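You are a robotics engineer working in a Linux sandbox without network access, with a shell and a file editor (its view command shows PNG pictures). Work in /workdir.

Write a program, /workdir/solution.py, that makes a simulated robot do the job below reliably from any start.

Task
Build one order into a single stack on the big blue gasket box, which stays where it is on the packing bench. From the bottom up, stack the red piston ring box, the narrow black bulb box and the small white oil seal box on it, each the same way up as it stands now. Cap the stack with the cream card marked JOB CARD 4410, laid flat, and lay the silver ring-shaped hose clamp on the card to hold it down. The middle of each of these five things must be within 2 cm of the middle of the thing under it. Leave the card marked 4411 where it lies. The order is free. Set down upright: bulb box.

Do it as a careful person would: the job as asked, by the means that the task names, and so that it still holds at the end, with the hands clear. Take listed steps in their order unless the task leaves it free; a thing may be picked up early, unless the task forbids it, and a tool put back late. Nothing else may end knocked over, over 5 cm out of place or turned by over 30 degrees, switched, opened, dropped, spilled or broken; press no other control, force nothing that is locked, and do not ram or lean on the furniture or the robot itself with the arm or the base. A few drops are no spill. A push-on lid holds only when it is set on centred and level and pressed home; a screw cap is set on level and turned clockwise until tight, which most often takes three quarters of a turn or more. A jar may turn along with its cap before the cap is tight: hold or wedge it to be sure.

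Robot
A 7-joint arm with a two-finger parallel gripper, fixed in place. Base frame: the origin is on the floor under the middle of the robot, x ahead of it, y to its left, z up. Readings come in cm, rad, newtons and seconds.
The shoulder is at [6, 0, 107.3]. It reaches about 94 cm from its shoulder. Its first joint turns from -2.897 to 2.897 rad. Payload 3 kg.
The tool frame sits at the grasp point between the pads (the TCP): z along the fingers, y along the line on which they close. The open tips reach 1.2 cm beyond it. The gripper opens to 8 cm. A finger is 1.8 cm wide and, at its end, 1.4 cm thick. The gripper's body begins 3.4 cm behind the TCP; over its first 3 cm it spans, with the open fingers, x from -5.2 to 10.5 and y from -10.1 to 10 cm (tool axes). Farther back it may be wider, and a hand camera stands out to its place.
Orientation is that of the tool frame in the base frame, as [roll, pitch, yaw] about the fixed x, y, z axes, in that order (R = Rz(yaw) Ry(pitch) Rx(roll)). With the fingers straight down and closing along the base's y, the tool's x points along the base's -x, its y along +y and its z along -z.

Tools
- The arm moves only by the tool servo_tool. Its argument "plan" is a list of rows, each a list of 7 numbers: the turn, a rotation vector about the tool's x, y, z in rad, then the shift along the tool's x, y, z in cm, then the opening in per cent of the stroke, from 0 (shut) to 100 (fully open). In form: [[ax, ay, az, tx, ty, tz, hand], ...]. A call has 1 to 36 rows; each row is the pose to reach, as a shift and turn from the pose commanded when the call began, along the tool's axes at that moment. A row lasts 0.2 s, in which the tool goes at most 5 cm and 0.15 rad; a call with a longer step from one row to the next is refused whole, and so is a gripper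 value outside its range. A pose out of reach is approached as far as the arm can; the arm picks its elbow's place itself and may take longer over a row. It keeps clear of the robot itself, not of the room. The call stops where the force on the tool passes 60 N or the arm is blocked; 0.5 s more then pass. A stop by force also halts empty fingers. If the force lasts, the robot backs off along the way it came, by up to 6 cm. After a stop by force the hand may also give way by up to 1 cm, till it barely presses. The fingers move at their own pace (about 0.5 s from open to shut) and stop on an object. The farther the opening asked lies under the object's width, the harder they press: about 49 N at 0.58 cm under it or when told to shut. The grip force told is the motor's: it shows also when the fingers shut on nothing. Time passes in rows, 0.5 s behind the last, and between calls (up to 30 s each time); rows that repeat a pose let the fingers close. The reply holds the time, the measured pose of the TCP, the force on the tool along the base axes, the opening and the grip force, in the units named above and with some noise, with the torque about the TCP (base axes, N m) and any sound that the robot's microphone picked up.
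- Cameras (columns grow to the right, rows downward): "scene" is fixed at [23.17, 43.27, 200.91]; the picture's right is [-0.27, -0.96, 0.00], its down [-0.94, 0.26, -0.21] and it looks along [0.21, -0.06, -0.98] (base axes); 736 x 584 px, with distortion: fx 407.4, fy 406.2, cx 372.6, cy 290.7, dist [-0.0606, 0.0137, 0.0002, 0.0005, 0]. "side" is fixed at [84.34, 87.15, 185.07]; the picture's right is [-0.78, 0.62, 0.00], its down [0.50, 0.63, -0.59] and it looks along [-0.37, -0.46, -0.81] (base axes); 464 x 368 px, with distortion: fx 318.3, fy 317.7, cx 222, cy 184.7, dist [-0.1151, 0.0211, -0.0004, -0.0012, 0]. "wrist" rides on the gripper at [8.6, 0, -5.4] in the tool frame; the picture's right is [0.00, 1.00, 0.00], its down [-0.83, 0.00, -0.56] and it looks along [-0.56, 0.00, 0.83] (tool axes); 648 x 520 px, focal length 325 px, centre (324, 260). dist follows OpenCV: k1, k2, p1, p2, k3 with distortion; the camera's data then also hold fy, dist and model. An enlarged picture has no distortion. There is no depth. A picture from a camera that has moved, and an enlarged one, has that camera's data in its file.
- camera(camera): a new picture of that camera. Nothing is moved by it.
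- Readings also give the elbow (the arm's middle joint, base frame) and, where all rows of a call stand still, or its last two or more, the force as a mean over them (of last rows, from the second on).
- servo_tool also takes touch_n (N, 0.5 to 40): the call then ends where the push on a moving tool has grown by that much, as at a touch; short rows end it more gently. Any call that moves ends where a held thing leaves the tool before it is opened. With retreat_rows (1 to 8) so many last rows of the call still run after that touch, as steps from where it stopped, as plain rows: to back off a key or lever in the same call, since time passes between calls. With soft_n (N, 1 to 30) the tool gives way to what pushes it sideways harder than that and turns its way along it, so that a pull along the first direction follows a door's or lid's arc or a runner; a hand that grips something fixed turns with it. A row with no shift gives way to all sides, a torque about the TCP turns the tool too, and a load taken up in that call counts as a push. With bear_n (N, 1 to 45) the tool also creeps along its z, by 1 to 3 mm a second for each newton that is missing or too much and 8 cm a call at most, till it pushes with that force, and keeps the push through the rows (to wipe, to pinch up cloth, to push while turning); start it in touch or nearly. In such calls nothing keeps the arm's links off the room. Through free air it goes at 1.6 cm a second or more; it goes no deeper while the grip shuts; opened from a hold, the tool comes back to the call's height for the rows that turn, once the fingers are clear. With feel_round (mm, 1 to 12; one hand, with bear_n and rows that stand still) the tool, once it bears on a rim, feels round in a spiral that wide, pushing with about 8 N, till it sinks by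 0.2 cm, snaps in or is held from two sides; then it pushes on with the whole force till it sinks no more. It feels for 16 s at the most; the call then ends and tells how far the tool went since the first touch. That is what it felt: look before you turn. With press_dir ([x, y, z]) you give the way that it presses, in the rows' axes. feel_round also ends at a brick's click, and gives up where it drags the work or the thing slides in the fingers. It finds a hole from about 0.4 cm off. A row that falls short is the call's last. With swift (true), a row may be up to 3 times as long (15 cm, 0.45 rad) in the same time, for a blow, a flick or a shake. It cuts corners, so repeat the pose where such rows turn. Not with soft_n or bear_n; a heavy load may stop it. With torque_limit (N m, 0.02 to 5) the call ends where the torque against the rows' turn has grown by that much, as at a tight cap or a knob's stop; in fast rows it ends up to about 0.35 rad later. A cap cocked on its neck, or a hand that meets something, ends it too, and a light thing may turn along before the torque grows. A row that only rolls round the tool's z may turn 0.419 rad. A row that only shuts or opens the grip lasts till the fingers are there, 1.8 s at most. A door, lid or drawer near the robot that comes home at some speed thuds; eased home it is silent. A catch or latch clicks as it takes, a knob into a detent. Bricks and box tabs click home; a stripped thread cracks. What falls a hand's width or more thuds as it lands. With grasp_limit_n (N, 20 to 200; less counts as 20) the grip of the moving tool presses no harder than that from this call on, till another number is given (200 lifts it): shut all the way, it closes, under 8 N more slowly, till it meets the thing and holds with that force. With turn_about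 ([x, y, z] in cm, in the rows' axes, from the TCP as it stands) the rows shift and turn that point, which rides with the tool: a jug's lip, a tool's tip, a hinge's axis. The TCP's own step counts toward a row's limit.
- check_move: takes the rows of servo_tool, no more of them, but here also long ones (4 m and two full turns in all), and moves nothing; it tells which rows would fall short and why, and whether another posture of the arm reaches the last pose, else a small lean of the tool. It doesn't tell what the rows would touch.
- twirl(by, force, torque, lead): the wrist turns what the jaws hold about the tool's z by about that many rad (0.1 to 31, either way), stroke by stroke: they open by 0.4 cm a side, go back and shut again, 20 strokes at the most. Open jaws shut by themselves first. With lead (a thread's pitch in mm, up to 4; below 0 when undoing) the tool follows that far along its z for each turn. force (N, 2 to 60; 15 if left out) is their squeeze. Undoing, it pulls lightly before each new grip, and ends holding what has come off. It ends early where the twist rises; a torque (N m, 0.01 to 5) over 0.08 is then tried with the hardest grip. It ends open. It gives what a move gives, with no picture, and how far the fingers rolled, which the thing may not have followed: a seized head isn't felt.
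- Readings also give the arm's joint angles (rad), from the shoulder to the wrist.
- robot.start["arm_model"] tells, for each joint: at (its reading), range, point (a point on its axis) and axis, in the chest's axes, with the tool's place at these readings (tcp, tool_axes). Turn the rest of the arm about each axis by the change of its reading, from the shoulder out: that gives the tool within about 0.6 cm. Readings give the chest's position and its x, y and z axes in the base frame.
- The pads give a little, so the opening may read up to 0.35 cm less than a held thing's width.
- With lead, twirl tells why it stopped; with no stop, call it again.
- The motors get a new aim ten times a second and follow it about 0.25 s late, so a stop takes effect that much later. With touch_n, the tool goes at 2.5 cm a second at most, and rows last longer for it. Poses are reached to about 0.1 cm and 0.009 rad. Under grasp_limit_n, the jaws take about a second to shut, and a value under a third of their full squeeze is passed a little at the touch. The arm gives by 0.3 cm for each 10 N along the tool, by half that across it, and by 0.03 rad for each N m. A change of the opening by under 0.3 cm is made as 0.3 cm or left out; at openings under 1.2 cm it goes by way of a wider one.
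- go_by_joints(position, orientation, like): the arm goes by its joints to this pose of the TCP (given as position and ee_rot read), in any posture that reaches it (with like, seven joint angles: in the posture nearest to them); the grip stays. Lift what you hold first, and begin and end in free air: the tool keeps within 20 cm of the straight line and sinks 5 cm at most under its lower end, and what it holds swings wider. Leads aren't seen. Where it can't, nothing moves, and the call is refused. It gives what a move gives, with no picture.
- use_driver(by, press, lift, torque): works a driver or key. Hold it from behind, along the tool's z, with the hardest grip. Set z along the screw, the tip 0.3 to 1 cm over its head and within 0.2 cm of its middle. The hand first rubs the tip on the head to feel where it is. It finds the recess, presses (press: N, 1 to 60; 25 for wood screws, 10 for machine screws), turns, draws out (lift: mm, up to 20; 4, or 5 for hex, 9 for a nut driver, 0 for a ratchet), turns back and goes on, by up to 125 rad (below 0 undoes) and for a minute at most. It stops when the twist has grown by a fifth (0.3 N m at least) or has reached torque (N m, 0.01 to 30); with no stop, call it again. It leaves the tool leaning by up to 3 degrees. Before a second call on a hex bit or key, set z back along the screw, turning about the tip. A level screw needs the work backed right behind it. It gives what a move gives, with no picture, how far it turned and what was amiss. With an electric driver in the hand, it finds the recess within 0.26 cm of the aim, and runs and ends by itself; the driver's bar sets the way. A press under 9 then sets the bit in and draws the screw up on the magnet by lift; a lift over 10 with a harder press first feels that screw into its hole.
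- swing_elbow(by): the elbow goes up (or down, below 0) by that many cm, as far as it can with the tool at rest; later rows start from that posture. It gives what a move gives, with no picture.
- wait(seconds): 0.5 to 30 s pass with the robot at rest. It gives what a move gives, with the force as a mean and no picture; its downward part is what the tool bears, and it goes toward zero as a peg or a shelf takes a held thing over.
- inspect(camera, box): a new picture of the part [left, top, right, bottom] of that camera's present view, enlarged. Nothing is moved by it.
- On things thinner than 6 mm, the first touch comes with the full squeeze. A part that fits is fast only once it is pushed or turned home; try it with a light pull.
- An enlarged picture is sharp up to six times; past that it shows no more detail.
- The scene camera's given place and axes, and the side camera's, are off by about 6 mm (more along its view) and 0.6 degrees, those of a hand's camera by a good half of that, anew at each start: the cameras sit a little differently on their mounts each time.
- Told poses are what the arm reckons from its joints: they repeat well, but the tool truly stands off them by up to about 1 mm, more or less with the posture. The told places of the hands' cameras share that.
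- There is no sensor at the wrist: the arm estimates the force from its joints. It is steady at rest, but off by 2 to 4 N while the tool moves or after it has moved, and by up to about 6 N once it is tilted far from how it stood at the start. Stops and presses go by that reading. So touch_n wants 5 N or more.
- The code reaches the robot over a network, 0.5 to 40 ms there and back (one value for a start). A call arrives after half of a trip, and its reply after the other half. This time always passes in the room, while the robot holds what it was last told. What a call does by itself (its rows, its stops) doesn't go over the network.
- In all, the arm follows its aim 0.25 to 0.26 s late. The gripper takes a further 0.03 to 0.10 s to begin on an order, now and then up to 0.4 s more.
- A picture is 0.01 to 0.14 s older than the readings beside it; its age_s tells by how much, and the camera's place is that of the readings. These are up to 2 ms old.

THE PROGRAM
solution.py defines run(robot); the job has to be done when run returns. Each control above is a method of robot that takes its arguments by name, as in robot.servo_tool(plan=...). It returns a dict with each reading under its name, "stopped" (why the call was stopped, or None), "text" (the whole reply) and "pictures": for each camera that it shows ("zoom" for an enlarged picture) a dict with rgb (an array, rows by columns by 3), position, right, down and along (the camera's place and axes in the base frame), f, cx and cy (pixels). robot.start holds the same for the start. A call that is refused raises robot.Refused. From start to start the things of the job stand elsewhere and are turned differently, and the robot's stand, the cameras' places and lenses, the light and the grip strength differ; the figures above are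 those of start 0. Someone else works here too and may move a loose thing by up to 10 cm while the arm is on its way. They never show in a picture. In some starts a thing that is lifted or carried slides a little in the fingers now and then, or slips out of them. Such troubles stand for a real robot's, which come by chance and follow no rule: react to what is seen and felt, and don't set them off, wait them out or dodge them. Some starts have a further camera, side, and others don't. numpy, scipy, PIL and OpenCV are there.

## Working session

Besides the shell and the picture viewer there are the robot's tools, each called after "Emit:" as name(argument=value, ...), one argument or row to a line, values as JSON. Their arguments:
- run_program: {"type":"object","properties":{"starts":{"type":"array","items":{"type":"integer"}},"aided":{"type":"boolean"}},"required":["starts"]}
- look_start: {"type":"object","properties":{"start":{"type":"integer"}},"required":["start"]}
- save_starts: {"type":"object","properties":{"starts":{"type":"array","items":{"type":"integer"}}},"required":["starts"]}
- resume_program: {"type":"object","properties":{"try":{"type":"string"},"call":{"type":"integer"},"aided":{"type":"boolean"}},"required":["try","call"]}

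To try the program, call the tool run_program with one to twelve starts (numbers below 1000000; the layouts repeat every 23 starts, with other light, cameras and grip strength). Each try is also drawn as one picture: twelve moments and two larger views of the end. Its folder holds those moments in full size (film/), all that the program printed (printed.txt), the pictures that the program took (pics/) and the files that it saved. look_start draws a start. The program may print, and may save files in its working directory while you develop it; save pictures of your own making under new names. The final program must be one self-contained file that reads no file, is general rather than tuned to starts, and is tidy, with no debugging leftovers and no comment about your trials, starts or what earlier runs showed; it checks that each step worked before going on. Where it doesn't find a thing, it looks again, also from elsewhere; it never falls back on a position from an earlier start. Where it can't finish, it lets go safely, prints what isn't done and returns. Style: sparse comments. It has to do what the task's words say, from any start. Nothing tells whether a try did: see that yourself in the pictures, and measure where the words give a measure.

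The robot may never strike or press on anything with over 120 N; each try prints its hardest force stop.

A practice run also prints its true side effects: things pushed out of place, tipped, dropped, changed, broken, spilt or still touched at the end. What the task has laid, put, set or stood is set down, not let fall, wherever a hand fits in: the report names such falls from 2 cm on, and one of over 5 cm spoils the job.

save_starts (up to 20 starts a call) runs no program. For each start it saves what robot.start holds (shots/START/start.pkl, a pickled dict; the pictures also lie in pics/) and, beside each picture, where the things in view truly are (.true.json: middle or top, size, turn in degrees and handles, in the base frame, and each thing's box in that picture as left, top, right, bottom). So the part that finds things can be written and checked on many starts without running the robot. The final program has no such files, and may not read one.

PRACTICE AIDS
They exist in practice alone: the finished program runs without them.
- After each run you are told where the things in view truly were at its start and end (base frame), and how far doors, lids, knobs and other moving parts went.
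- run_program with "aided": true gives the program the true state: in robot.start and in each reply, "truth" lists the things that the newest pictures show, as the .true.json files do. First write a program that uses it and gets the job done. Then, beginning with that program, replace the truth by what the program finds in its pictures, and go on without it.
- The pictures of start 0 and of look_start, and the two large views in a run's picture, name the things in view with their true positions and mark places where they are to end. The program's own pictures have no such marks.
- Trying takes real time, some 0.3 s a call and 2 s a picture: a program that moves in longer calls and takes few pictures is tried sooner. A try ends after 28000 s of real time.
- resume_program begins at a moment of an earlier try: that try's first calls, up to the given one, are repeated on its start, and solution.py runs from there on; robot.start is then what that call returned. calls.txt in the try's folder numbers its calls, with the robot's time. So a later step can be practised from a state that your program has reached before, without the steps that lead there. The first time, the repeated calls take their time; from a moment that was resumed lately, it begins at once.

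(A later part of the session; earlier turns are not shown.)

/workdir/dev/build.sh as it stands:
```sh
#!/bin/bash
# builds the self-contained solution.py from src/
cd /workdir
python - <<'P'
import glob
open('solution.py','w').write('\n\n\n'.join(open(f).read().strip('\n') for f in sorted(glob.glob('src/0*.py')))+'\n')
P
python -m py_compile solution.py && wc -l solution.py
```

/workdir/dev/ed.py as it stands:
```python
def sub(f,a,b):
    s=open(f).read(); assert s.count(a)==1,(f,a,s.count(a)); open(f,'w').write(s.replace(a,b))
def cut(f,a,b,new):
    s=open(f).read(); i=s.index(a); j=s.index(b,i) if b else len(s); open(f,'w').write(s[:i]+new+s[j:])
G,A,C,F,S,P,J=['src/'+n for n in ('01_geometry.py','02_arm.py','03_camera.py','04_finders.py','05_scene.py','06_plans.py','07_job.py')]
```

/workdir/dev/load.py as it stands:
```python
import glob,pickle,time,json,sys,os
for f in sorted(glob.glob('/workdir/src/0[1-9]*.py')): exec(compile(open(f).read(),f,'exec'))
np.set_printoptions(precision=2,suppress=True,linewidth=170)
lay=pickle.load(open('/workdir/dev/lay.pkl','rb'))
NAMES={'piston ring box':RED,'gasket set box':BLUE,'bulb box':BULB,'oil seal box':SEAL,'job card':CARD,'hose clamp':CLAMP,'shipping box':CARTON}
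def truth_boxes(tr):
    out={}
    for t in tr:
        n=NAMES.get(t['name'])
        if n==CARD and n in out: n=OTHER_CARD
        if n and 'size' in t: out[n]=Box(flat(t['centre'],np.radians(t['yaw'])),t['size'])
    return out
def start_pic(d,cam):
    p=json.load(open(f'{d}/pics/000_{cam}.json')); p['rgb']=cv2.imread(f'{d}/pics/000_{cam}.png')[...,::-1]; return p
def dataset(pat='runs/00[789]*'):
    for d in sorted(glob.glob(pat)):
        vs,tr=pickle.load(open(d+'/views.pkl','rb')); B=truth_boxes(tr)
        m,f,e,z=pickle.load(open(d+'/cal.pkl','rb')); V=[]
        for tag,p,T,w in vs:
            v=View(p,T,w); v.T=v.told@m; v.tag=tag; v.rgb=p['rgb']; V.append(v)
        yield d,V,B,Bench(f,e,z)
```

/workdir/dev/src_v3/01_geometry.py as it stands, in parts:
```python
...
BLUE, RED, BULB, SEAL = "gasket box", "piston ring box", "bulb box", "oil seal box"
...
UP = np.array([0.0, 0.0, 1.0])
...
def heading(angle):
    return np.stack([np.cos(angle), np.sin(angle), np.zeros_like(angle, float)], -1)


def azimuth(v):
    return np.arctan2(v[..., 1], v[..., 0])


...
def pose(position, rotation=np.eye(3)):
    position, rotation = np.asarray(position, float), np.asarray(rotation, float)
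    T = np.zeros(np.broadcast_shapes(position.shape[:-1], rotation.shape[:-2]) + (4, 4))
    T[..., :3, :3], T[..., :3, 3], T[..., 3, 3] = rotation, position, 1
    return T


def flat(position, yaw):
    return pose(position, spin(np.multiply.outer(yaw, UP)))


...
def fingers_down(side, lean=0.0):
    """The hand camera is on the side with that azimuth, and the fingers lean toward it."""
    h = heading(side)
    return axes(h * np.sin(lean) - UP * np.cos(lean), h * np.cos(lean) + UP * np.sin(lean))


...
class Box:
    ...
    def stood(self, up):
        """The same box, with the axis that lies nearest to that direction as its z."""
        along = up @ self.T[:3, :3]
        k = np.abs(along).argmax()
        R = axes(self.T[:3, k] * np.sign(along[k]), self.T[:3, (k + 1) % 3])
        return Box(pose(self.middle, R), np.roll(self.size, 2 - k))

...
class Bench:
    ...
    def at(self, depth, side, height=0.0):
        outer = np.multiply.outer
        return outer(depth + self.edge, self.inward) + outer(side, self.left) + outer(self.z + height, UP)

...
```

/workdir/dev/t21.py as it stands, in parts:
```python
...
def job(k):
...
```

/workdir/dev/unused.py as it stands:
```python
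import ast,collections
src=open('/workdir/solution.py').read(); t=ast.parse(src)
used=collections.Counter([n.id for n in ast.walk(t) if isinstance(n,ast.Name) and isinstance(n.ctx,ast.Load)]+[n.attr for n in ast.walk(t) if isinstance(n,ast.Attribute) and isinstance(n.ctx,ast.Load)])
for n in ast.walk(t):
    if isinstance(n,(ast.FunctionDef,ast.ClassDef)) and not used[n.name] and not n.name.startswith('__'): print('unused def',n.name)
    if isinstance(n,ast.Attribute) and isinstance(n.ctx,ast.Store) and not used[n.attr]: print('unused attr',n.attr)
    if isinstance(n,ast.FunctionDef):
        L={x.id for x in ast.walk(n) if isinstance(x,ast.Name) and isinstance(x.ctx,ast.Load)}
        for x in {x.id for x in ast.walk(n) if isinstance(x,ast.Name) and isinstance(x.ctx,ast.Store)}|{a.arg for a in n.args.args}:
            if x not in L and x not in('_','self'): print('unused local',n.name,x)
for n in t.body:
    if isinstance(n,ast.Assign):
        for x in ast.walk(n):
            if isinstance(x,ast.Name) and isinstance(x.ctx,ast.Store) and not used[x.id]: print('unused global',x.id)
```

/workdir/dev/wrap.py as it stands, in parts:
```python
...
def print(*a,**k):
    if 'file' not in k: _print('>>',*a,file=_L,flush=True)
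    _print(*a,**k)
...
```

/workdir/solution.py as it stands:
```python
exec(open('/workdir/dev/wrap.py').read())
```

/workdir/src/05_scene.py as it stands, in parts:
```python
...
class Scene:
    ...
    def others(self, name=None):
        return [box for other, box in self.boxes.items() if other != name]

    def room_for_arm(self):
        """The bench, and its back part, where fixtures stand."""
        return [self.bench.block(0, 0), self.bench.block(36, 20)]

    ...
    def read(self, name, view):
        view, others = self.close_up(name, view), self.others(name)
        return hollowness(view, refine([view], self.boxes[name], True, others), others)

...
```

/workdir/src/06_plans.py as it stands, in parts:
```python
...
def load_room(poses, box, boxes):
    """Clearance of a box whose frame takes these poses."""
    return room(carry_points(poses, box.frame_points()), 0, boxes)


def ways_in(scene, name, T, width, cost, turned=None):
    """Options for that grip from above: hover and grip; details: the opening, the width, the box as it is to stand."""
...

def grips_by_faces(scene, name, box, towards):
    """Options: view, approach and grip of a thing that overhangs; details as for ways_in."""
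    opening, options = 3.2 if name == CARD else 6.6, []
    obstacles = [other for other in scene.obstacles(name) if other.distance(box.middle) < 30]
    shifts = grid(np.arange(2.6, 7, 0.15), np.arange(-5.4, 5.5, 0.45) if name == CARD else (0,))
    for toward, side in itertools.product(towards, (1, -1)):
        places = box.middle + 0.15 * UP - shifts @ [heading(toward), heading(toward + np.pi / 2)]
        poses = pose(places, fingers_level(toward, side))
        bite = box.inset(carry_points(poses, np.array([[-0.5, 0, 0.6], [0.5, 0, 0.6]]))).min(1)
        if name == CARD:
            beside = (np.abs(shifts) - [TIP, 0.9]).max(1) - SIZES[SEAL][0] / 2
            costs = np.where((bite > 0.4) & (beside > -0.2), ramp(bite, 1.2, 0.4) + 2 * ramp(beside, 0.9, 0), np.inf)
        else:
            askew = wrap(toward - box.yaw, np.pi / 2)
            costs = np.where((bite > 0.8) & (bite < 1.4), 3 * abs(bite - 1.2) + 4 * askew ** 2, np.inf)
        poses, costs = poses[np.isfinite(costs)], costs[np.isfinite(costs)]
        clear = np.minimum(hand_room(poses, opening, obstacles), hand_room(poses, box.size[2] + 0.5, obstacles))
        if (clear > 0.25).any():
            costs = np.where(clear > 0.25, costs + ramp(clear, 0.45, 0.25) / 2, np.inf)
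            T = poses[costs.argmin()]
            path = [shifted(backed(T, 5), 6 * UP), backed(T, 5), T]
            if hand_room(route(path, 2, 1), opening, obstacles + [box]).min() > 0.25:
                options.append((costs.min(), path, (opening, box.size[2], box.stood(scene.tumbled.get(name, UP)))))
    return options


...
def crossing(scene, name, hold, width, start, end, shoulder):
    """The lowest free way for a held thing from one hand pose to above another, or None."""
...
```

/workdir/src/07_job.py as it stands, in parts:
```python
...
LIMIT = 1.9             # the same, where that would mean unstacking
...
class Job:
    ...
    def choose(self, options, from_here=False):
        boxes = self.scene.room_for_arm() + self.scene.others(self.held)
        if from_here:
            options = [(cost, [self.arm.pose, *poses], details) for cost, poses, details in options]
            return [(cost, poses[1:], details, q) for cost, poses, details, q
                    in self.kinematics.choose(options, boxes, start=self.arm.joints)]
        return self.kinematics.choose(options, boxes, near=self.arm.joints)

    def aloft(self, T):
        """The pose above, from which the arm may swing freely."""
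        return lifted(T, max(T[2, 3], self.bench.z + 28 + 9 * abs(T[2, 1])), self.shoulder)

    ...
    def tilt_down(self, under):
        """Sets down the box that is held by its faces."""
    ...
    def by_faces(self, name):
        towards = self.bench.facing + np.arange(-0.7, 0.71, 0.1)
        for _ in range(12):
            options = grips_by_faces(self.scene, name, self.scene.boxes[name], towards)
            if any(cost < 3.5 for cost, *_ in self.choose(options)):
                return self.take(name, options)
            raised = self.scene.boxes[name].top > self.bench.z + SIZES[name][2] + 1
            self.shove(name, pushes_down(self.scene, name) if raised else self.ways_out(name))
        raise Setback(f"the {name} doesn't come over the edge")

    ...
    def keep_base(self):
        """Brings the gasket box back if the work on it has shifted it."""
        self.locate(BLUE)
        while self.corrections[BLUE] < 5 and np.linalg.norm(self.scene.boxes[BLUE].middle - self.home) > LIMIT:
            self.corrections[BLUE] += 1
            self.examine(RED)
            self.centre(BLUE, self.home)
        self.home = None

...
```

```bash
cd /workdir && for s in 163 150 7 161; do echo == $s; awk '/KICK/{f=1} f&&/^stack bulb/{exit} f' runs/076_start$s/log.txt | grep -v "go_by\|view$" | grep -E "^[a-z!>]|SEE|FIT|bear_|choose" | cut -c1-150 | tr '\n' ';' | sed 's/piston ring box/RED/g; s/gasket box/BLUE/g; s/q \[[^]]*\]//g; s/  */ /g'; echo; done
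```

```text
== 163
!! KICK;!! d 5.5 x 0.0;>> Setback: staged kick.;recover;locate BLUE; SEE hose clamp [37.85 70.55 89.2 ] yaw -50 err [ 0.03 -0.33 0. ] truth ([38.1, 70.6, 89.2], -44.0, 0);locate RED;centre BLUE;shove BLUE; choose 108 -> 24 cost 7.07 (least 6.90) 0.1s;last_look BLUE; #86 servo t=174 n=20 p=[51.63 39.25 93.18] F=[ 1. 1. 16.] w=1.99 g=0 T[60.2, 40.1, 93.5] y1 t0 bear_=16 ;locate BLUE;locate bulb box;
== 150
!! KICK;!! d 5.5 x 1.8;>> Setback: staged kick.;recover;locate BLUE;locate RED;centre BLUE;shove BLUE; choose 144 -> 23 cost 7.14 (least 6.93) 0.1s;last_look BLUE; #85 servo t=166 n=15 p=[50.78 29.3 91.8 ] F=[-4. 10. 15.] w=2.00 g=0 T[57.0, 35.8, 92.0] y27 t0 bear_=16 ;locate BLUE;locate bulb box;
== 7
!! KICK;!! d 5.5 x 1.8;>> Setback: staged kick.;recover;locate BLUE;locate RED;centre BLUE;shove BLUE; choose 162 -> 22 cost 7.06 (least 6.78) 0.2s;last_look BLUE; #182 servo t=371 n=17 p=[63.9 43.33 92.14] F=[-13. 8. 15.] w=2.04 g=0 T[54.8, 40.8, 92.4] y-158 t0 bear_=16 ;locate BLUE; SEE bulb box [29.14 70.92 91.44] yaw 36 err [-0.36 -0.08 -0.06] truth ([29.5, 71.0, 91.5], -149.0, 0);locate RED;centre BLUE;shove BLUE; choose 164 -> 22 cost 6.87 (least 6.48) 0.2s;last_look BLUE; #199 servo t=402 n=17 p=[61.99 32.46 91.49] F=[-1. -2. 1.] w=2.11 g=0 T[56.4, 39.0, 92.5] y-158 t0 bear_=16 ;locate BLUE;locate RED;centre BLUE;shove BLUE; choose 158 -> 23 cost 1.43 (least 1.14) 0.2s;last_look BLUE;locate BLUE;locate bulb box;
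== 161
!! KICK;!! d 5.5 x 1.8;>> Setback: staged kick.;recover;locate BLUE;locate RED;centre BLUE;shove BLUE; choose 123 -> 22 cost 6.29 (least 6.19) 0.2s;last_look BLUE; #91 servo t=169 n=14 p=[60.24 38.71 93.26] F=[1. 1. 3.] w=1.99 g=0 T[56.7, 45.6, 93.3] y109 t0 bear_=16 STOP stopped in row 10: the force on the to;>> Setback: the BLUE stuck on its way (stopped in row 10: the force on the tool passed its limit at 60 N (the readings are from after the stop);;recover;locate BLUE;locate RED;centre BLUE;shove BLUE; choose 121 -> 22 cost 6.31 (least 6.21) 0.2s;last_look BLUE; #110 servo t=199 n=13 p=[61.33 36.84 93.17] F=[ 0. 3. 14.] w=1.99 g=0 T[58.2, 43.5, 93.2] y108 t0 bear_=16 ;locate BLUE;locate RED;stack RED;centre RED;shove RED; choose 350 -> 24 cost 0.30 (least 0.16) 0.1s;last_look RED;locate RED;locate BLUE;locate bulb box;
```

```bash
cd /workdir && cat runs/0[3-7]*/printed.txt | grep -a "Setback" | sed 's/(.*//' | sort | uniq -c | sort -rn | head -30; grep -l "gasket box seems" runs/*/printed.txt; ls -d runs/0[3-7]* | wc -l
```

```text
     22 Setback: no way to slide the piston ring box.
      8 Setback: no way to take the oil seal box.
      7 Setback: the piston ring box stuck on its way 
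      7 Setback: the hose clamp seems to have been moved.
      6 Setback: the piston ring box isn't in the hand.
      4 Setback: the oil seal box isn't in the hand.
      4 Setback: staged kick.
      3 Setback: the piston ring box seems to have been moved.
      3 Setback: the job card 4410 isn't in the hand.
      3 Setback: a move was cut short 
      2 Setback: the oil seal box seems to have been moved.
      1 Setback: the gasket box stuck on its way 
      1 <run_path>.Setback: the piston ring box isn't found
150
```

```bash
cd /workdir && cat > /tmp/e3.py <<'EOF'
exec(open('dev/ed.py').read())
sub(J,'''        while self.corrections[BLUE] < 5 and np.linalg.norm(self.scene.boxes[BLUE].middle - self.home) > LIMIT:
            self.corrections[BLUE] += 1
''','''        while np.linalg.norm(self.scene.boxes[BLUE].middle - self.home) > LIMIT:
            self.corrections[BLUE] += 1
            if self.corrections[BLUE] > 5:
                print(f"Not done: the {BLUE} was shifted and isn't back in its place.")
                break
''')
EOF
python /tmp/e3.py; rm dev/kick.txt; dev/build.sh; python dev/unused.py; awk 'length>120' solution.py; rm -rf dev/src_v4; cp -r src dev/src_v4; cp solution.py dev/solution_v4.py
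```

```text
1726 solution.py
unused def run
```

Emit:
run_program(
  starts=[174,175,176,177,178,179,180,181,182,183,184,185],
)

```text
start 174: the program ran to its end; ended at 4983 s after 2374 calls; force stops 0; side effects: ring box tipped; piston ring box was let fall 4 cm into its place; picture: runs/077_start174/film.png
truly, at the start (base frame, cm): piston ring box middle [79.1, 11.9, 89.4], turned 37.0 degrees; gasket set box middle [52.3, 30.3, 89.6], turned -38.0 degrees; bulb box middle [22.6, 65.9, 91.9], turned 142.0 degrees; oil seal box middle [32.8, 49.0, 89.4], turned -163.0 degrees; job card middle [17.3, 74.3, 87.9], turned -43.0 degrees; hose clamp middle [29.4, 71.9, 88.5], turned 149.0 degrees
truly, at the end (base frame, cm): piston ring box middle [74.1, 9.3, 92.9], turned -36.0 degrees; gasket set box middle [52.3, 30.3, 89.6], turned -38.0 degrees; bulb box middle [22.6, 65.9, 91.9], turned 142.0 degrees; oil seal box middle [32.8, 49.0, 89.4], turned -163.0 degrees; job card middle [17.3, 74.3, 87.9], turned -43.0 degrees; hose clamp middle [29.4, 71.9, 88.5], turned 149.0 degrees
truly, parts that move: packing bench top centre drawer slides from 0 (shut) to 400 (open) mm: 0 at the start, 0 to 0 on the way, 0 at the end; label printer print button slides from 0 (shut) to 6 (open) mm: -0 at the start, -0 to -0 on the way, -0 at the end; label printer lid turns from 0 (shut) to 95 (open) degrees: -0 at the start, -0 to -0 on the way, -0 at the end; parcel scale platform slides from -1 (shut) to 8 (open) mm: -0 at the start, -0 to -0 on the way, -0 at the end; packing bench top right drawer slides from 0 (shut) to 400 (open) mm: 0 at the start, 0 to 0 on the way, 0 at the end
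Setback: a move was cut short (stopped in row 5: the held thing left the tool; the commanded pose is now the measured one).
Setback: the piston ring box doesn't come over the edge.
Setback: the piston ring box doesn't come over the edge.
Setback: the piston ring box doesn't come over the edge.
Setback: the piston ring box doesn't come over the edge.
Setback: the piston ring box doesn't come over the edge.
Setback: the piston ring box doesn't come over the edge.
Setback: the piston ring box doesn't come over the edge.
Not done: the piston ring box isn't seen to lie upright and centred on the gasket box.
Not done: the bulb box isn't seen to lie upright and centred on the piston ring box.
Not done: the oil seal box isn't seen to lie upright and centred on the bulb box.
Not done: the job card 4410 isn't seen to lie upright and centred on the oil seal box.
Not done: the hose clamp isn't seen to lie upright and centred on the job card 4410.

start 175: the program ran to its end; ended at 415 s after 238 calls; force stops 0; side effects: none; picture: runs/077_start175/film.png
truly, at the start (base frame, cm): piston ring box middle [85.9, 18.8, 89.0], turned -164.0 degrees; gasket set box middle [64.2, 45.4, 89.2], turned 131.0 degrees; bulb box middle [35.5, 71.1, 91.5], turned 138.0 degrees; oil seal box middle [37.5, 84.6, 89.0], turned 138.0 degrees; job card middle [22.0, 83.3, 87.5], turned -38.0 degrees; hose clamp middle [49.2, 68.4, 88.1], turned -9.0 degrees
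truly, at the end (base frame, cm): piston ring box middle [64.2, 45.1, 92.5], turned -61.0 degrees; gasket set box middle [64.2, 45.4, 89.2], turned 131.0 degrees; bulb box middle [64.2, 45.2, 98.0], turned 139.0 degrees; oil seal box middle [64.2, 45.2, 103.5], turned 73.0 degrees; job card middle [64.1, 45.2, 105.0], turned -41.0 degrees; hose clamp middle [64.6, 45.3, 105.6], turned -1.0 degrees
truly, parts that move: label printer print button slides from 0 (shut) to 6 (open) mm: -0 at the start, -0 to -0 on the way, -0 at the end; parcel scale platform slides from -1 (shut) to 8 (open) mm: -0 at the start, -0 to -0 on the way, -0 at the end; packing bench top right drawer slides from 0 (shut) to 400 (open) mm: 0 at the start, 0 to 0 on the way, 0 at the end; label printer lid turns from 0 (shut) to 95 (open) degrees: -0 at the start, -0 to -0 on the way, -0 at the end; packing bench top left drawer slides from 0 (shut) to 400 (open) mm: 0 at the start, 0 to 0 on the way, 0 at the end; packing bench top centre drawer slides from 0 (shut) to 400 (open) mm: 0 at the start, 0 to 0 on the way, 0 at the end
Setback: the hose clamp seems to have been moved.

start 176: the program ran to its end; ended at 455 s after 258 calls; force stops 0; side effects: none; picture: runs/077_start176/film.png
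truly, at the start (base frame, cm): piston ring box middle [92.9, 17.8, 89.3], turned -57.0 degrees; gasket set box middle [59.0, 40.0, 89.6], turned -96.0 degrees; bulb box middle [38.8, 67.3, 91.8], turned -57.0 degrees; oil seal box middle [37.6, 54.5, 89.3], turned -141.0 degrees; job card middle [26.3, 74.4, 87.9], turned -43.0 degrees; hose clamp middle [46.4, 64.1, 88.4], turned 135.0 degrees
truly, at the end (base frame, cm): piston ring box middle [58.8, 40.0, 92.8], turned 0.0 degrees; gasket set box middle [59.0, 40.0, 89.6], turned -96.0 degrees; bulb box middle [58.8, 40.1, 98.3], turned -57.0 degrees; oil seal box middle [58.8, 40.1, 103.8], turned -112.0 degrees; job card middle [58.8, 40.0, 105.4], turned -45.0 degrees; hose clamp middle [58.5, 40.2, 106.0], turned 148.0 degrees; shipping box middle [65.4, 67.9, 94.3], turned -43.0 degrees
truly, parts that move: label printer print button slides from 0 (shut) to 6 (open) mm: -0 at the start, -0 to -0 on the way, -0 at the end; label printer lid turns from 0 (shut) to 95 (open) degrees: -0 at the start, -0 to -0 on the way, -0 at the end; parcel scale platform slides from -1 (shut) to 8 (open) mm: -0 at the start, -0 to -0 on the way, -0 at the end; packing bench top centre drawer slides from 0 (shut) to 400 (open) mm: 0 at the start, 0 to 0 on the way, 0 at the end; packing bench top left drawer slides from 0 (shut) to 400 (open) mm: 0 at the start, 0 to 0 on the way, 0 at the end
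Setback: the hose clamp seems to have been moved.

start 177: the program ran to its end; ended at 483 s after 276 calls; force stops 0; side effects: none; picture: runs/077_start177/film.png
truly, at the start (base frame, cm): piston ring box middle [85.4, 28.4, 89.1], turned 51.0 degrees; gasket set box middle [65.1, 33.0, 89.4], turned -120.0 degrees; bulb box middle [26.6, 70.7, 91.6], turned -44.0 degrees; oil seal box middle [41.9, 61.3, 89.1], turned -21.0 degrees; job card middle [27.9, 79.2, 87.6], turned -43.0 degrees; hose clamp middle [21.2, 75.6, 88.2], turned 5.0 degrees
truly, at the end (base frame, cm): piston ring box middle [64.8, 32.7, 92.6], turned 63.0 degrees; gasket set box middle [65.1, 33.0, 89.4], turned -120.0 degrees; bulb box middle [64.8, 32.7, 98.1], turned -67.0 degrees; oil seal box middle [64.8, 32.7, 103.6], turned -22.0 degrees; job card middle [64.8, 32.8, 105.1], turned -45.0 degrees; hose clamp middle [65.2, 32.9, 105.8], turned 5.0 degrees
truly, parts that move: packing bench top centre drawer slides from 0 (shut) to 400 (open) mm: 0 at the start, 0 to 0 on the way, 0 at the end; label printer print button slides from 0 (shut) to 6 (open) mm: -0 at the start, -0 to -0 on the way, -0 at the end; label printer lid turns from 0 (shut) to 95 (open) degrees: -0 at the start, -0 to -0 on the way, -0 at the end; packing bench middle centre drawer slides from 0 (shut) to 400 (open) mm: 0 at the start, 0 to 0 on the way, 0 at the end; packing bench top left drawer slides from 0 (shut) to 400 (open) mm: 0 at the start, 0 to 0 on the way, 0 at the end; packing bench bottom centre drawer slides from 0 (shut) to 400 (open) mm: 0 at the start, 0 to 0 on the way, 0 at the end; packing bench middle left drawer slides from 0 (shut) to 400 (open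) mm: 0 at the start, 0 to 0 on the way, 0 at the end
Setback: the piston ring box stuck on its way (stopped in row 20: the force on the tool changed by as much as was asked; the commanded pose now lies on the row's line, as far along as the tool got).

start 178: the program ran to its end; ended at 389 s after 222 calls; force stops 0; side effects: none; picture: runs/077_start178/film.png
truly, at the start (base frame, cm): piston ring box middle [66.3, -46.1, 90.2], turned 152.0 degrees; gasket set box middle [67.7, -27.0, 90.5], turned -157.0 degrees; bulb box middle [74.6, 18.7, 92.7], turned 66.0 degrees; oil seal box middle [56.3, 11.5, 90.2], turned 39.0 degrees; job card middle [63.9, 30.2, 88.8], turned -83.0 degrees; hose clamp middle [55.8, 0.4, 89.3], turned -59.0 degrees; job card middle [61.9, 47.1, 88.8], turned -83.0 degrees
truly, at the end (base frame, cm): piston ring box middle [68.0, -27.0, 93.7], turned 123.0 degrees; gasket set box middle [67.8, -27.0, 90.5], turned -157.0 degrees; bulb box middle [67.9, -27.0, 99.2], turned 65.0 degrees; oil seal box middle [68.0, -27.0, 104.7], turned 28.0 degrees; job card middle [68.0, -27.0, 106.3], turned -93.0 degrees; hose clamp middle [68.2, -27.4, 106.9], turned -59.0 degrees; shipping box middle [89.5, -0.1, 95.2], turned -83.0 degrees; label printer print button middle [94.3, -48.4, 98.5], slid to -0.0 (shut 0.0, open 0.6)
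truly, parts that move: label printer print button slides from 0 (shut) to 6 (open) mm: -0 at the start, -0 to -0 on the way, -0 at the end; label printer lid turns from 0 (shut) to 95 (open) degrees: -0 at the start, -0 to -0 on the way, -0 at the end; packing bench top centre drawer slides from 0 (shut) to 400 (open) mm: 0 at the start, 0 to 0 on the way, 0 at the end; packing bench middle centre drawer slides from 0 (shut) to 400 (open) mm: 0 at the start, 0 to 0 on the way, 0 at the end; packing bench top left drawer slides from 0 (shut) to 400 (open) mm: 0 at the start, 0 to 0 on the way, 0 at the end; packing bench middle left drawer slides from 0 (shut) to 400 (open) mm: 0 at the start, 0 to 0 on the way, 0 at the end

start 179: the program ran to its end; ended at 407 s after 235 calls; force stops 0; side effects: none; picture: runs/077_start179/film.png
truly, at the start (base frame, cm): piston ring box middle [85.0, 10.1, 89.2], turned 159.0 degrees; gasket set box middle [61.8, 28.3, 89.4], turned -81.0 degrees; bulb box middle [32.2, 56.2, 91.7], turned 54.0 degrees; oil seal box middle [41.2, 39.6, 89.2], turned 171.0 degrees; job card middle [34.2, 64.2, 87.7], turned -45.0 degrees; hose clamp middle [53.8, 53.3, 88.3], turned 14.0 degrees
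truly, at the end (base frame, cm): piston ring box middle [61.8, 28.4, 92.7], turned -174.0 degrees; gasket set box middle [61.8, 28.4, 89.4], turned -81.0 degrees; bulb box middle [61.8, 28.5, 98.1], turned 54.0 degrees; oil seal box middle [61.8, 28.5, 103.6], turned 156.0 degrees; job card middle [61.8, 28.4, 105.2], turned -38.0 degrees; hose clamp middle [62.2, 28.6, 105.8], turned 14.0 degrees; shipping box middle [73.1, 56.4, 94.2], turned -45.0 degrees
truly, parts that move: label printer print button slides from 0 (shut) to 6 (open) mm: -0 at the start, -0 to -0 on the way, -0 at the end; label printer lid turns from 0 (shut) to 95 (open) degrees: -0 at the start, -0 to -0 on the way, -0 at the end; packing bench top centre drawer slides from 0 (shut) to 400 (open) mm: 0 at the start, 0 to 0 on the way, 0 at the end; packing bench middle centre drawer slides from 0 (shut) to 400 (open) mm: 0 at the start, 0 to 0 on the way, 0 at the end; packing bench top left drawer slides from 0 (shut) to 400 (open) mm: 0 at the start, 0 to 0 on the way, 0 at the end; packing bench middle left drawer slides from 0 (shut) to 400 (open) mm: 0 at the start, 0 to 0 on the way, 0 at the end; packing bench bottom centre drawer slides from 0 (shut) to 400 (open) mm: 0 at the start, 0 to 0 on the way, 0 at the end
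Setback: the hose clamp seems to have been moved.

start 180: the program ran to its end; ended at 391 s after 225 calls; force stops 0; side effects: none; picture: runs/077_start180/film.png
truly, at the start (base frame, cm): piston ring box middle [69.7, 16.9, 90.0], turned 84.0 degrees; gasket set box middle [49.2, 29.2, 90.2], turned -81.0 degrees; bulb box middle [31.6, 67.5, 92.5], turned 5.0 degrees; oil seal box middle [30.1, 40.2, 90.0], turned 114.0 degrees; job card middle [24.2, 62.5, 88.5], turned -45.0 degrees; hose clamp middle [34.1, 57.8, 89.1], turned -19.0 degrees; job card middle [12.3, 74.6, 88.5], turned -45.0 degrees
truly, at the end (base frame, cm): piston ring box middle [49.2, 29.0, 93.5], turned 105.0 degrees; gasket set box middle [49.2, 29.2, 90.2], turned -81.0 degrees; bulb box middle [49.3, 29.0, 99.0], turned 5.0 degrees; oil seal box middle [49.3, 29.0, 104.5], turned 156.0 degrees; job card middle [49.3, 29.0, 106.0], turned -61.0 degrees; hose clamp middle [49.7, 28.8, 106.6], turned -19.0 degrees; shipping box middle [63.1, 54.5, 95.0], turned -45.0 degrees
truly, parts that move: packing bench top centre drawer slides from 0 (shut) to 400 (open) mm: 0 at the start, 0 to 0 on the way, 0 at the end; label printer print button slides from 0 (shut) to 6 (open) mm: -0 at the start, -0 to -0 on the way, -0 at the end; label printer lid turns from 0 (shut) to 95 (open) degrees: -0 at the start, -0 to -0 on the way, -0 at the end; packing bench top left drawer slides from 0 (shut) to 400 (open) mm: 0 at the start, 0 to 0 on the way, 0 at the end; packing bench middle left drawer slides from 0 (shut) to 400 (open) mm: 0 at the start, 0 to 0 on the way, 0 at the end

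start 181: the program ran to its end; ended at 388 s after 231 calls; force stops 0; side effects: none; picture: runs/077_start181/film.png
truly, at the start (base frame, cm): piston ring box middle [78.2, 10.1, 88.9], turned -84.0 degrees; gasket set box middle [59.2, 31.9, 89.2], turned 121.0 degrees; bulb box middle [24.0, 65.4, 91.4], turned -138.0 degrees; oil seal box middle [29.4, 53.4, 88.9], turned -68.0 degrees; job card middle [19.9, 75.0, 87.4], turned -47.0 degrees; hose clamp middle [31.9, 63.7, 88.0], turned -109.0 degrees; shipping box middle [58.5, 65.7, 93.9], turned -47.0 degrees
truly, at the end (base frame, cm): piston ring box middle [58.6, 32.1, 92.4], turned 24.0 degrees; gasket set box middle [59.1, 32.2, 89.2], turned 121.0 degrees; bulb box middle [58.5, 32.1, 97.9], turned -138.0 degrees; oil seal box middle [58.4, 32.0, 103.4], turned -26.0 degrees; job card middle [58.5, 32.0, 104.9], turned -49.0 degrees; hose clamp middle [58.4, 31.6, 105.6], turned -109.0 degrees; shipping box middle [58.5, 65.7, 93.9], turned -47.0 degrees
truly, parts that move: packing bench top centre drawer slides from 0 (shut) to 400 (open) mm: 0 at the start, 0 to 0 on the way, 0 at the end; label printer print button slides from 0 (shut) to 6 (open) mm: -0 at the start, -0 to -0 on the way, -0 at the end; label printer lid turns from 0 (shut) to 95 (open) degrees: -0 at the start, -0 to -0 on the way, -0 at the end; parcel scale platform slides from -1 (shut) to 8 (open) mm: -0 at the start, -0 to -0 on the way, -0 at the end; packing bench top right drawer slides from 0 (shut) to 400 (open) mm: 0 at the start, 0 to 0 on the way, 0 at the end; packing bench top left drawer slides from 0 (shut) to 400 (open) mm: 0 at the start, 0 to 0 on the way, 0 at the end

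start 182: the program ran to its end; ended at 397 s after 235 calls; force stops 0; side effects: none; picture: runs/077_start182/film.png
truly, at the start (base frame, cm): piston ring box middle [76.3, 1.2, 90.5], turned 138.0 degrees; gasket set box middle [52.9, 23.7, 90.7], turned 118.0 degrees; bulb box middle [30.7, 45.7, 93.0], turned 118.0 degrees; oil seal box middle [37.1, 34.6, 90.5], turned 60.0 degrees; job card middle [26.9, 64.5, 89.0], turned -48.0 degrees; hose clamp middle [42.8, 47.7, 89.6], turned -175.0 degrees; packing bench top centre drawer middle [62.8, 36.1, 76.5], slid to 0.0 (shut 0.0, open 40.0)
truly, at the end (base frame, cm): piston ring box middle [53.1, 23.4, 94.0], turned -160.0 degrees; gasket set box middle [52.9, 23.7, 90.7], turned 118.0 degrees; bulb box middle [53.1, 23.4, 99.5], turned 118.0 degrees; oil seal box middle [53.1, 23.4, 105.0], turned 63.0 degrees; job card middle [53.2, 23.4, 106.5], turned -64.0 degrees; hose clamp middle [52.8, 23.4, 107.1], turned -175.0 degrees
truly, parts that move: packing bench top centre drawer slides from 0 (shut) to 400 (open) mm: 0 at the start, 0 to 0 on the way, 0 at the end; label printer print button slides from 0 (shut) to 6 (open) mm: -0 at the start, -0 to -0 on the way, -0 at the end; label printer lid turns from 0 (shut) to 95 (open) degrees: -0 at the start, -0 to -0 on the way, -0 at the end; packing bench middle centre drawer slides from 0 (shut) to 400 (open) mm: 0 at the start, 0 to 0 on the way, 0 at the end; packing bench top left drawer slides from 0 (shut) to 400 (open) mm: 0 at the start, 0 to 0 on the way, 0 at the end; packing bench middle left drawer slides from 0 (shut) to 400 (open) mm: 0 at the start, 0 to 0 on the way, 0 at the end

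start 183: the program ran to its end; ended at 500 s after 295 calls; force stops 0; side effects: none; picture: runs/077_start183/film.png
truly, at the start (base frame, cm): piston ring box middle [81.1, 22.1, 89.2], turned -122.0 degrees; gasket set box middle [67.5, 32.5, 89.4], turned -122.0 degrees; bulb box middle [38.6, 42.5, 91.7], turned -83.0 degrees; oil seal box middle [55.4, 47.0, 89.2], turned -59.0 degrees; job card middle [31.4, 66.5, 87.7], turned -41.0 degrees; hose clamp middle [38.5, 70.3, 88.3], turned -52.0 degrees
truly, at the end (base frame, cm): piston ring box middle [67.4, 32.4, 92.7], turned -114.0 degrees; gasket set box middle [67.6, 32.6, 89.4], turned -122.0 degrees; bulb box middle [67.5, 32.4, 98.2], turned -84.0 degrees; oil seal box middle [67.6, 32.1, 103.7], turned -20.0 degrees; job card middle [67.6, 32.0, 105.2], turned -32.0 degrees; hose clamp middle [67.9, 31.5, 105.8], turned -27.0 degrees; shipping box middle [70.7, 61.5, 94.2], turned -41.0 degrees
truly, parts that move: label printer print button slides from 0 (shut) to 6 (open) mm: -0 at the start, -0 to -0 on the way, -0 at the end; label printer lid turns from 0 (shut) to 95 (open) degrees: -0 at the start, -0 to -0 on the way, -0 at the end; packing bench top centre drawer slides from 0 (shut) to 400 (open) mm: 0 at the start, 0 to 0 on the way, 0 at the end; packing bench middle centre drawer slides from 0 (shut) to 400 (open) mm: 0 at the start, 0 to 0 on the way, 0 at the end; packing bench bottom centre drawer slides from 0 (shut) to 400 (open) mm: 0 at the start, 0 to 0 on the way, 0 at the end; packing bench top left drawer slides from 0 (shut) to 400 (open) mm: 0 at the start, 0 to 0 on the way, 0 at the end; packing bench middle left drawer slides from 0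 (shut) to 400 (open) mm: 0 at the start, 0 to 0 on the way, 0 at the end
Setback: the piston ring box seems to have been moved.
Setback: the gasket box seems to have been moved.
Setback: the piston ring box seems to have been moved.

start 184: the program ran to its end; ended at 384 s after 220 calls; force stops 0; side effects: none; picture: runs/077_start184/film.png
truly, at the start (base frame, cm): piston ring box middle [85.2, 9.1, 89.8], turned 6.0 degrees; gasket set box middle [59.5, 41.9, 90.1], turned 18.0 degrees; bulb box middle [18.7, 75.5, 92.3], turned 28.0 degrees; oil seal box middle [41.1, 60.1, 89.8], turned -69.0 degrees; job card middle [32.4, 76.9, 88.3], turned -45.0 degrees; hose clamp middle [47.2, 66.6, 88.9], turned 48.0 degrees
truly, at the end (base frame, cm): piston ring box middle [59.3, 41.5, 93.3], turned 101.0 degrees; gasket set box middle [59.5, 41.9, 90.1], turned 18.0 degrees; bulb box middle [59.3, 41.6, 98.8], turned 28.0 degrees; oil seal box middle [59.3, 41.6, 104.3], turned -114.0 degrees; job card middle [59.3, 41.6, 105.8], turned -40.0 degrees; hose clamp middle [59.5, 42.1, 106.5], turned 53.0 degrees
truly, parts that move: packing bench top centre drawer slides from 0 (shut) to 400 (open) mm: 0 at the start, 0 to 0 on the way, 0 at the end; label printer print button slides from 0 (shut) to 6 (open) mm: -0 at the start, -0 to -0 on the way, -0 at the end; packing bench top right drawer slides from 0 (shut) to 400 (open) mm: 0 at the start, 0 to 0 on the way, 0 at the end; packing bench middle right drawer slides from 0 (shut) to 400 (open) mm: 0 at the start, 0 to 0 on the way, 0 at the end; label printer lid turns from 0 (shut) to 95 (open) degrees: -0 at the start, -0 to -0 on the way, -0 at the end; packing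 bench middle centre drawer slides from 0 (shut) to 400 (open) mm: 0 at the start, 0 to 0 on the way, 0 at the end; packing bench top left drawer slides from 0 (shut) to 400 (open) mm: 0 at the start, 0 to 0 on the way, 0 at the end; packing bench middle left drawer slides from 0 (shut) to 400 (open) mm: 0 at the start, 0 to 0 on the way, 0 at the end

start 185: the program ran to its end; ended at 426 s after 250 calls; force stops 0; side effects: none; picture: runs/077_start185/film.png
truly, at the start (base frame, cm): piston ring box middle [66.0, 23.3, 88.7], turned -102.0 degrees; gasket set box middle [58.2, 40.4, 89.0], turned 48.0 degrees; bulb box middle [53.7, 58.5, 91.2], turned 34.0 degrees; oil seal box middle [47.1, 49.7, 88.7], turned 123.0 degrees; job card middle [30.8, 73.9, 87.3], turned -48.0 degrees; hose clamp middle [35.4, 81.3, 87.8], turned 176.0 degrees
truly, at the end (base frame, cm): piston ring box middle [58.0, 40.9, 92.2], turned -69.0 degrees; gasket set box middle [58.1, 40.4, 89.0], turned 48.0 degrees; bulb box middle [58.0, 41.0, 97.7], turned 12.0 degrees; oil seal box middle [58.0, 41.0, 103.2], turned 153.0 degrees; job card middle [58.0, 41.0, 104.8], turned -45.0 degrees; hose clamp middle [57.6, 41.1, 105.4], turned 160.0 degrees; shipping box middle [69.2, 64.0, 93.7], turned -48.0 degrees
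truly, parts that move: label printer print button slides from 0 (shut) to 6 (open) mm: -0 at the start, -0 to -0 on the way, -0 at the end; packing bench top centre drawer slides from 0 (shut) to 400 (open) mm: 0 at the start, 0 to 0 on the way, 0 at the end; packing bench middle centre drawer slides from 0 (shut) to 400 (open) mm: 0 at the start, 0 to 0 on the way, 0 at the end; label printer lid turns from 0 (shut) to 95 (open) degrees: -0 at the start, -0 to -0 on the way, -0 at the end; packing bench bottom centre drawer slides from 0 (shut) to 400 (open) mm: 0 at the start, 0 to 0 on the way, 0 at the end; packing bench top left drawer slides from 0 (shut) to 400 (open) mm: 0 at the start, 0 to 0 on the way, 0 at the end; packing bench middle left drawer slides from 0 (shut) to 400 (open) mm: 0 at the start, 0 to 0 on the way, 0 at the end; bottom right small parts cabinet drawer slides from 0 (shut) to 125 (open) mm: 0 at the start, 0 to 0 on the way, 0 at the end
Setback: the hose clamp seems to have been moved.
```

```bash
cd /workdir; cmp solution.py dev/solution_v4.py && echo same; sed -n 40,130p runs/077_start174/calls.txt | awk '{printf "%s:%s:%s  ", $1,$2,substr($4,1,5)} END{print ""}'; ls runs/077_start174/pics | grep png | sed -n 10,45p | tr '\n' ' '
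```

```text
same
40:59.6:camer  41:71.3:go_by  42:71.4:check  43:73.3:servo  44:73.4:camer  45:78.6:servo  46:80.6:servo  47:86.3:servo  48:88.0:servo  49:90.4:servo  50:92.3:go_by  51:92.3:check  52:93.3:wait  53:93.4:camer  54:97.2:go_by  55:97.3:check  56:100.0:servo  57:100.0:camer  58:101.8:servo  59:104.5:servo  60:106.8:servo  61:107.0:check  62:108.8:servo  63:110.3:servo  64:111.8:servo  65:113.6:servo  66:115.9:servo  67:119.5:go_by  68:119.5:check  69:120.6:wait  70:120.6:camer  71:123.9:go_by  72:124.0:check  73:125.0:wait  74:125.0:camer  75:130.4:go_by  76:130.5:check  77:131.5:wait  78:131.6:camer  79:135.1:go_by  80:135.1:check  81:136.1:wait  82:136.2:camer  83:154.1:go_by  84:154.2:check  85:155.2:wait  86:155.2:camer  87:155.3:inspe  88:158.9:go_by  89:159.0:check  90:160.5:servo  91:160.6:camer  92:164.9:servo  93:167.0:servo  94:170.2:servo  95:171.9:servo  96:173.9:servo  97:176.6:go_by  98:176.7:check  99:177.7:wait  100:177.7:camer  101:183.8:go_by  102:183.8:check  103:184.9:wait  104:184.9:camer  105:188.8:go_by  106:188.8:check  107:189.8:wait  108:189.9:camer  109:208.0:go_by  110:208.0:check  111:209.0:wait  112:209.1:camer  113:209.1:inspe  114:212.8:go_by  115:212.9:check  116:214.4:servo  117:214.4:camer  118:218.8:servo  119:220.7:servo  120:223.8:servo  121:225.8:servo  122:227.7:servo  123:230.5:go_by  124:230.5:check  125:231.6:wait  126:231.6:camer  127:238.3:go_by  128:238.3:check  129:239.4:wait  130:239.4:camer  
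035_wrist.png 036_zoom.png 041_wrist.png 042_zoom.png 047_wrist.png 052_wrist.png 064_wrist.png 069_wrist.png 085_wrist.png 089_wrist.png 094_wrist.png 098_wrist.png 1003_wrist.png 1007_wrist.png 1011_wrist.png 1012_zoom.png 1016_wrist.png 1025_wrist.png 1029_wrist.png 1033_wrist.png 1038_wrist.png 1039_zoom.png 103_wrist.png 1043_wrist.png 104_zoom.png 1052_wrist.png 1056_wrist.png 1060_wrist.png 1064_wrist.png 1065_zoom.png 1069_wrist.png 1078_wrist.png 1082_wrist.png 1086_wrist.png 108_wrist.png 1091_wrist.png 
```

View /workdir/runs/077_start174/film.png

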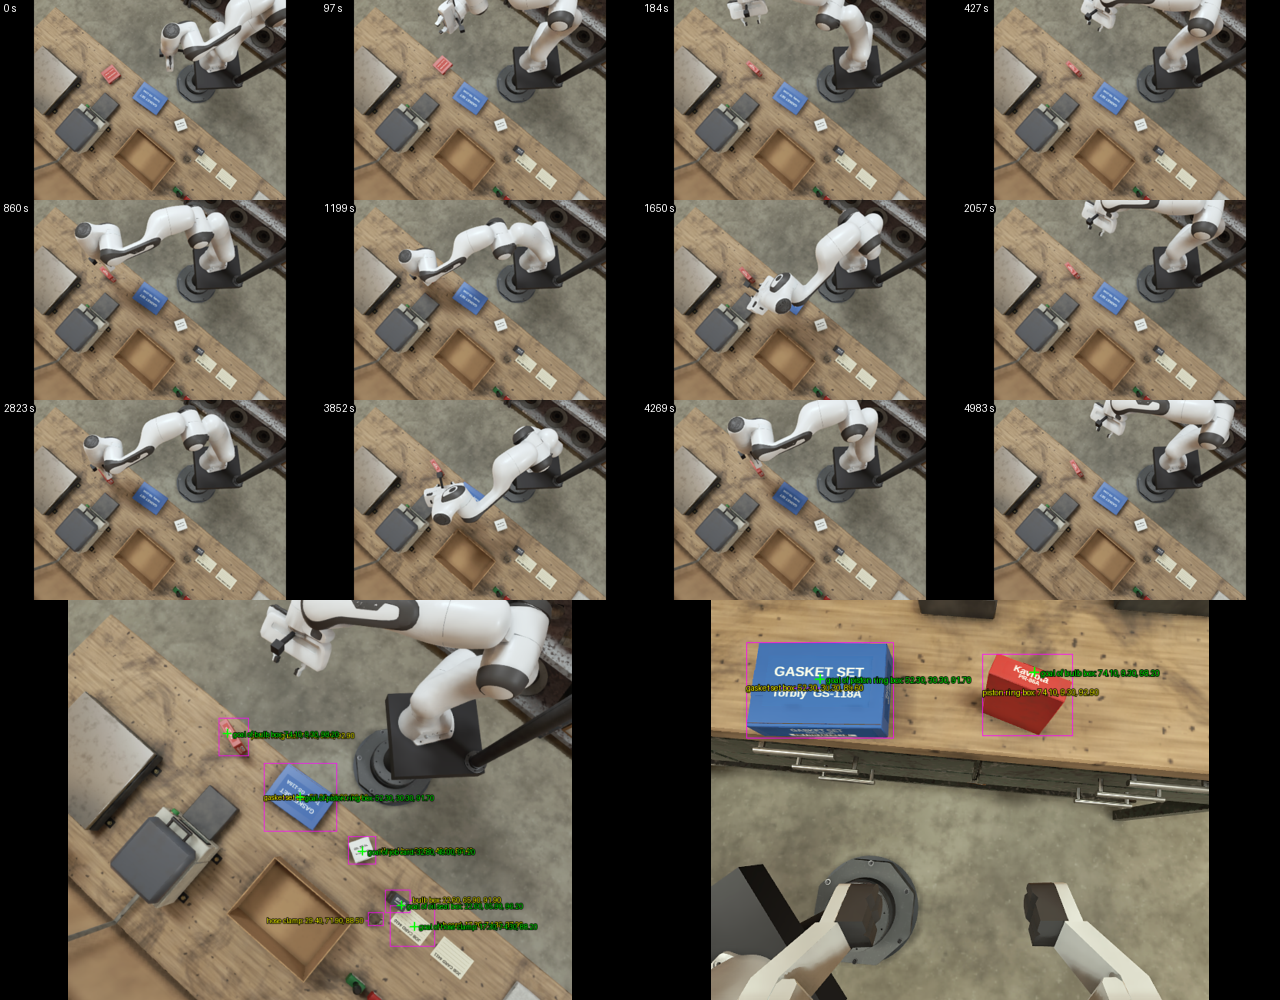

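```bash
cd /workdir && grep -n "def fingers_down" -A14 src/01_geometry.py | cut -d- -f2-; grep -n "def stood" -A10 src/01_geometry.py | cut -d- -f2-; cat > /tmp/e4.py <<'EOF'
exec(open('dev/ed.py').read())
sub(P,'''def grips_by_faces(''','''def grips_on_edge(scene, name):
    """Grips from above on the faces of a flat box, if it stands on edge."""
    box, up, options = scene.boxes[name], scene.tumbled.get(name, UP), []
    lying, face = box.stood(up), azimuth(up @ box.T[:3, :3])
    for side, lean in itertools.product((1, -1), (0, 0.2, 0.4, -0.2, -0.4) if abs(up[2]) < 0.5 else ()):
        R = fingers_down((np.round(face / (np.pi / 2)) + side) * np.pi / 2, lean)
        T = box.T @ pose(UP * (box.size[2] / 2 - 0.7), R)
        options += ways_in(scene, name, T, lying.size[2], 4 * lean ** 2, lying)
    return options


def grips_by_faces(''')
sub(J,'''            options = grips_by_faces(self.scene, name, self.scene.boxes[name], towards)
''','''            options = grips_by_faces(self.scene, name, self.scene.boxes[name], towards)
            options += grips_on_edge(self.scene, name)
''')
EOF
python /tmp/e4.py
cat > dev/t51.py <<'EOF'
# offline: red on edge -> grip from above -> carry to blue
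__name__='x'; exec(open('/workdir/dev/t21.py').read())
import sys
class Done(Exception): pass
def trial(k,depth,az,only=None):
    J=job(k); bx=J.scene.boxes; b=J.bench
    up=heading(b.facing+az); bx[RED]=Box(flat(b.at(depth,b.side(bx[RED].middle),5),b.facing+az),(3,10,10)); J.scene.tumbled[RED]=up
    if load_room(bx[RED].T,bx[RED],J.scene.others(RED))<0: return '-'
    op=grips_on_edge(J.scene,RED)
    if only: op=[o for o in op if o[1][1][:3,1]@up*only>0]
    r=J.choose([(c,[J.aloft(p[0]),*p],d) for c,p,d in op])
    if not r: return 'NOGRIP'
    c,poses,(opening,width,box),q=r[0]; T=poses[-1]
    J.held=RED; bx[RED]=box; J.hold=np.linalg.inv(T)@box.T
    def carry(landings):
        o=[]
        for cost,ps in landings:
            way=crossing(J.scene,RED,J.hold,3,T,ps[0],J.shoulder)
            if way: o.append((cost,list(poses)+way+ps,0))
        rr=J.kinematics.choose(o,J.scene.room_for_arm()+J.scene.others(RED),start=q)
        raise Done(f"{c:.1f}/"+(f"{rr[0][0]:.1f}" if rr else f"NO{len(o)}"))
    J.carry=carry
    try: J.tilt_down(bx[BLUE])
    except Done as e: return str(e)
if len(sys.argv)<2:
  for k in range(0,23,2):
    print(k,*[f"az{az}: "+' '.join(trial(k,6,az,s) for s in (1,-1)) for az in (-.5,.5,3.14)],sep=' | ',flush=True)
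EOF
time python dev/t51.py
```

```text
85:def fingers_down(side, lean=0.0):
    """The hand camera is on the side with that azimuth, and the fingers lean toward it."""
    h = heading(side)
    return axes(h * np.sin(lean) - UP * np.cos(lean), h * np.cos(lean) + UP * np.sin(lean))


def fingers_level(toward, side, dip=0.0):
    """One finger lies over the other; the camera is on the left (side 1) or right (-1)."""
    return axes(heading(toward) * np.cos(dip) - UP * np.sin(dip), heading(toward + side * np.pi / 2))


def gap(a, b):
    """Shift and turn from pose a to pose b, along a's axes."""
    d = np.linalg.inv(a) @ b
    return d[:3, 3], Rotation.from_matrix(d[:3, :3]).as_rotvec()
127:    def stood(self, up):
        """The same box, with the axis that lies nearest to that direction as its z."""
        along = up @ self.T[:3, :3]
        k = np.abs(along).argmax()
        R = axes(self.T[:3, k] * np.sign(along[k]), self.T[:3, (k + 1) % 3])
        return Box(pose(self.middle, R), np.roll(self.size, 2 - k))

    def local(self, points):
        return (points - self.middle) @ self.T[:3, :3]

    def distance(self, points):
0 | az-0.5: NOGRIP NOGRIP | az0.5: 0.6/0.3 0.8/1.5 | az3.14: 0.9/2.1 0.8/1.6
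2 | az-0.5: 0.5/0.3 0.5/1.2 | az0.5: 0.4/0.6 0.6/1.2 | az3.14: 0.6/0.2 0.4/1.0
4 | az-0.5: 0.3/0.9 0.2/1.7 | az0.5: 0.2/0.8 0.3/1.8 | az3.14: 0.3/1.5 0.2/2.5
6 | az-0.5: 0.5/0.2 0.3/2.7 | az0.5: 0.2/0.0 0.4/2.8 | az3.14: 0.4/0.0 0.1/1.5
8 | az-0.5: 0.2/0.5 0.3/0.5 | az0.5: 0.1/0.6 0.3/1.1 | az3.14: 0.3/0.1 0.1/0.6
10 | az-0.5: 0.4/0.9 0.2/0.5 | az0.5: 0.1/1.5 0.3/0.9 | az3.14: 0.3/0.6 0.2/0.5
12 | az-0.5: 0.3/0.6 0.3/1.9 | az0.5: 0.2/0.5 0.4/2.3 | az3.14: 0.4/0.5 0.2/1.6
14 | az-0.5: NOGRIP NOGRIP | az0.5: 1.1/3.1 1.3/1.5 | az3.14: 1.5/3.8 1.4/3.1
16 | az-0.5: 0.5/0.9 0.4/0.2 | az0.5: 0.3/1.2 0.4/0.9 | az3.14: 0.4/0.4 0.3/0.2
18 | az-0.5: 0.4/0.2 0.5/1.5 | az0.5: 0.3/0.3 0.5/1.3 | az3.14: 0.5/0.1 0.3/1.5
20 | az-0.5: 0.2/0.1 0.3/1.2 | az0.5: 0.2/0.0 0.4/0.9 | az3.14: 0.3/0.0 0.1/2.6
22 | az-0.5: 0.3/0.8 0.2/0.6 | az0.5: 0.1/1.0 0.3/1.3 | az3.14: 0.2/0.7 0.2/0.4
real	0m16.896s
user	0m16.787s
sys	0m0.167s
```

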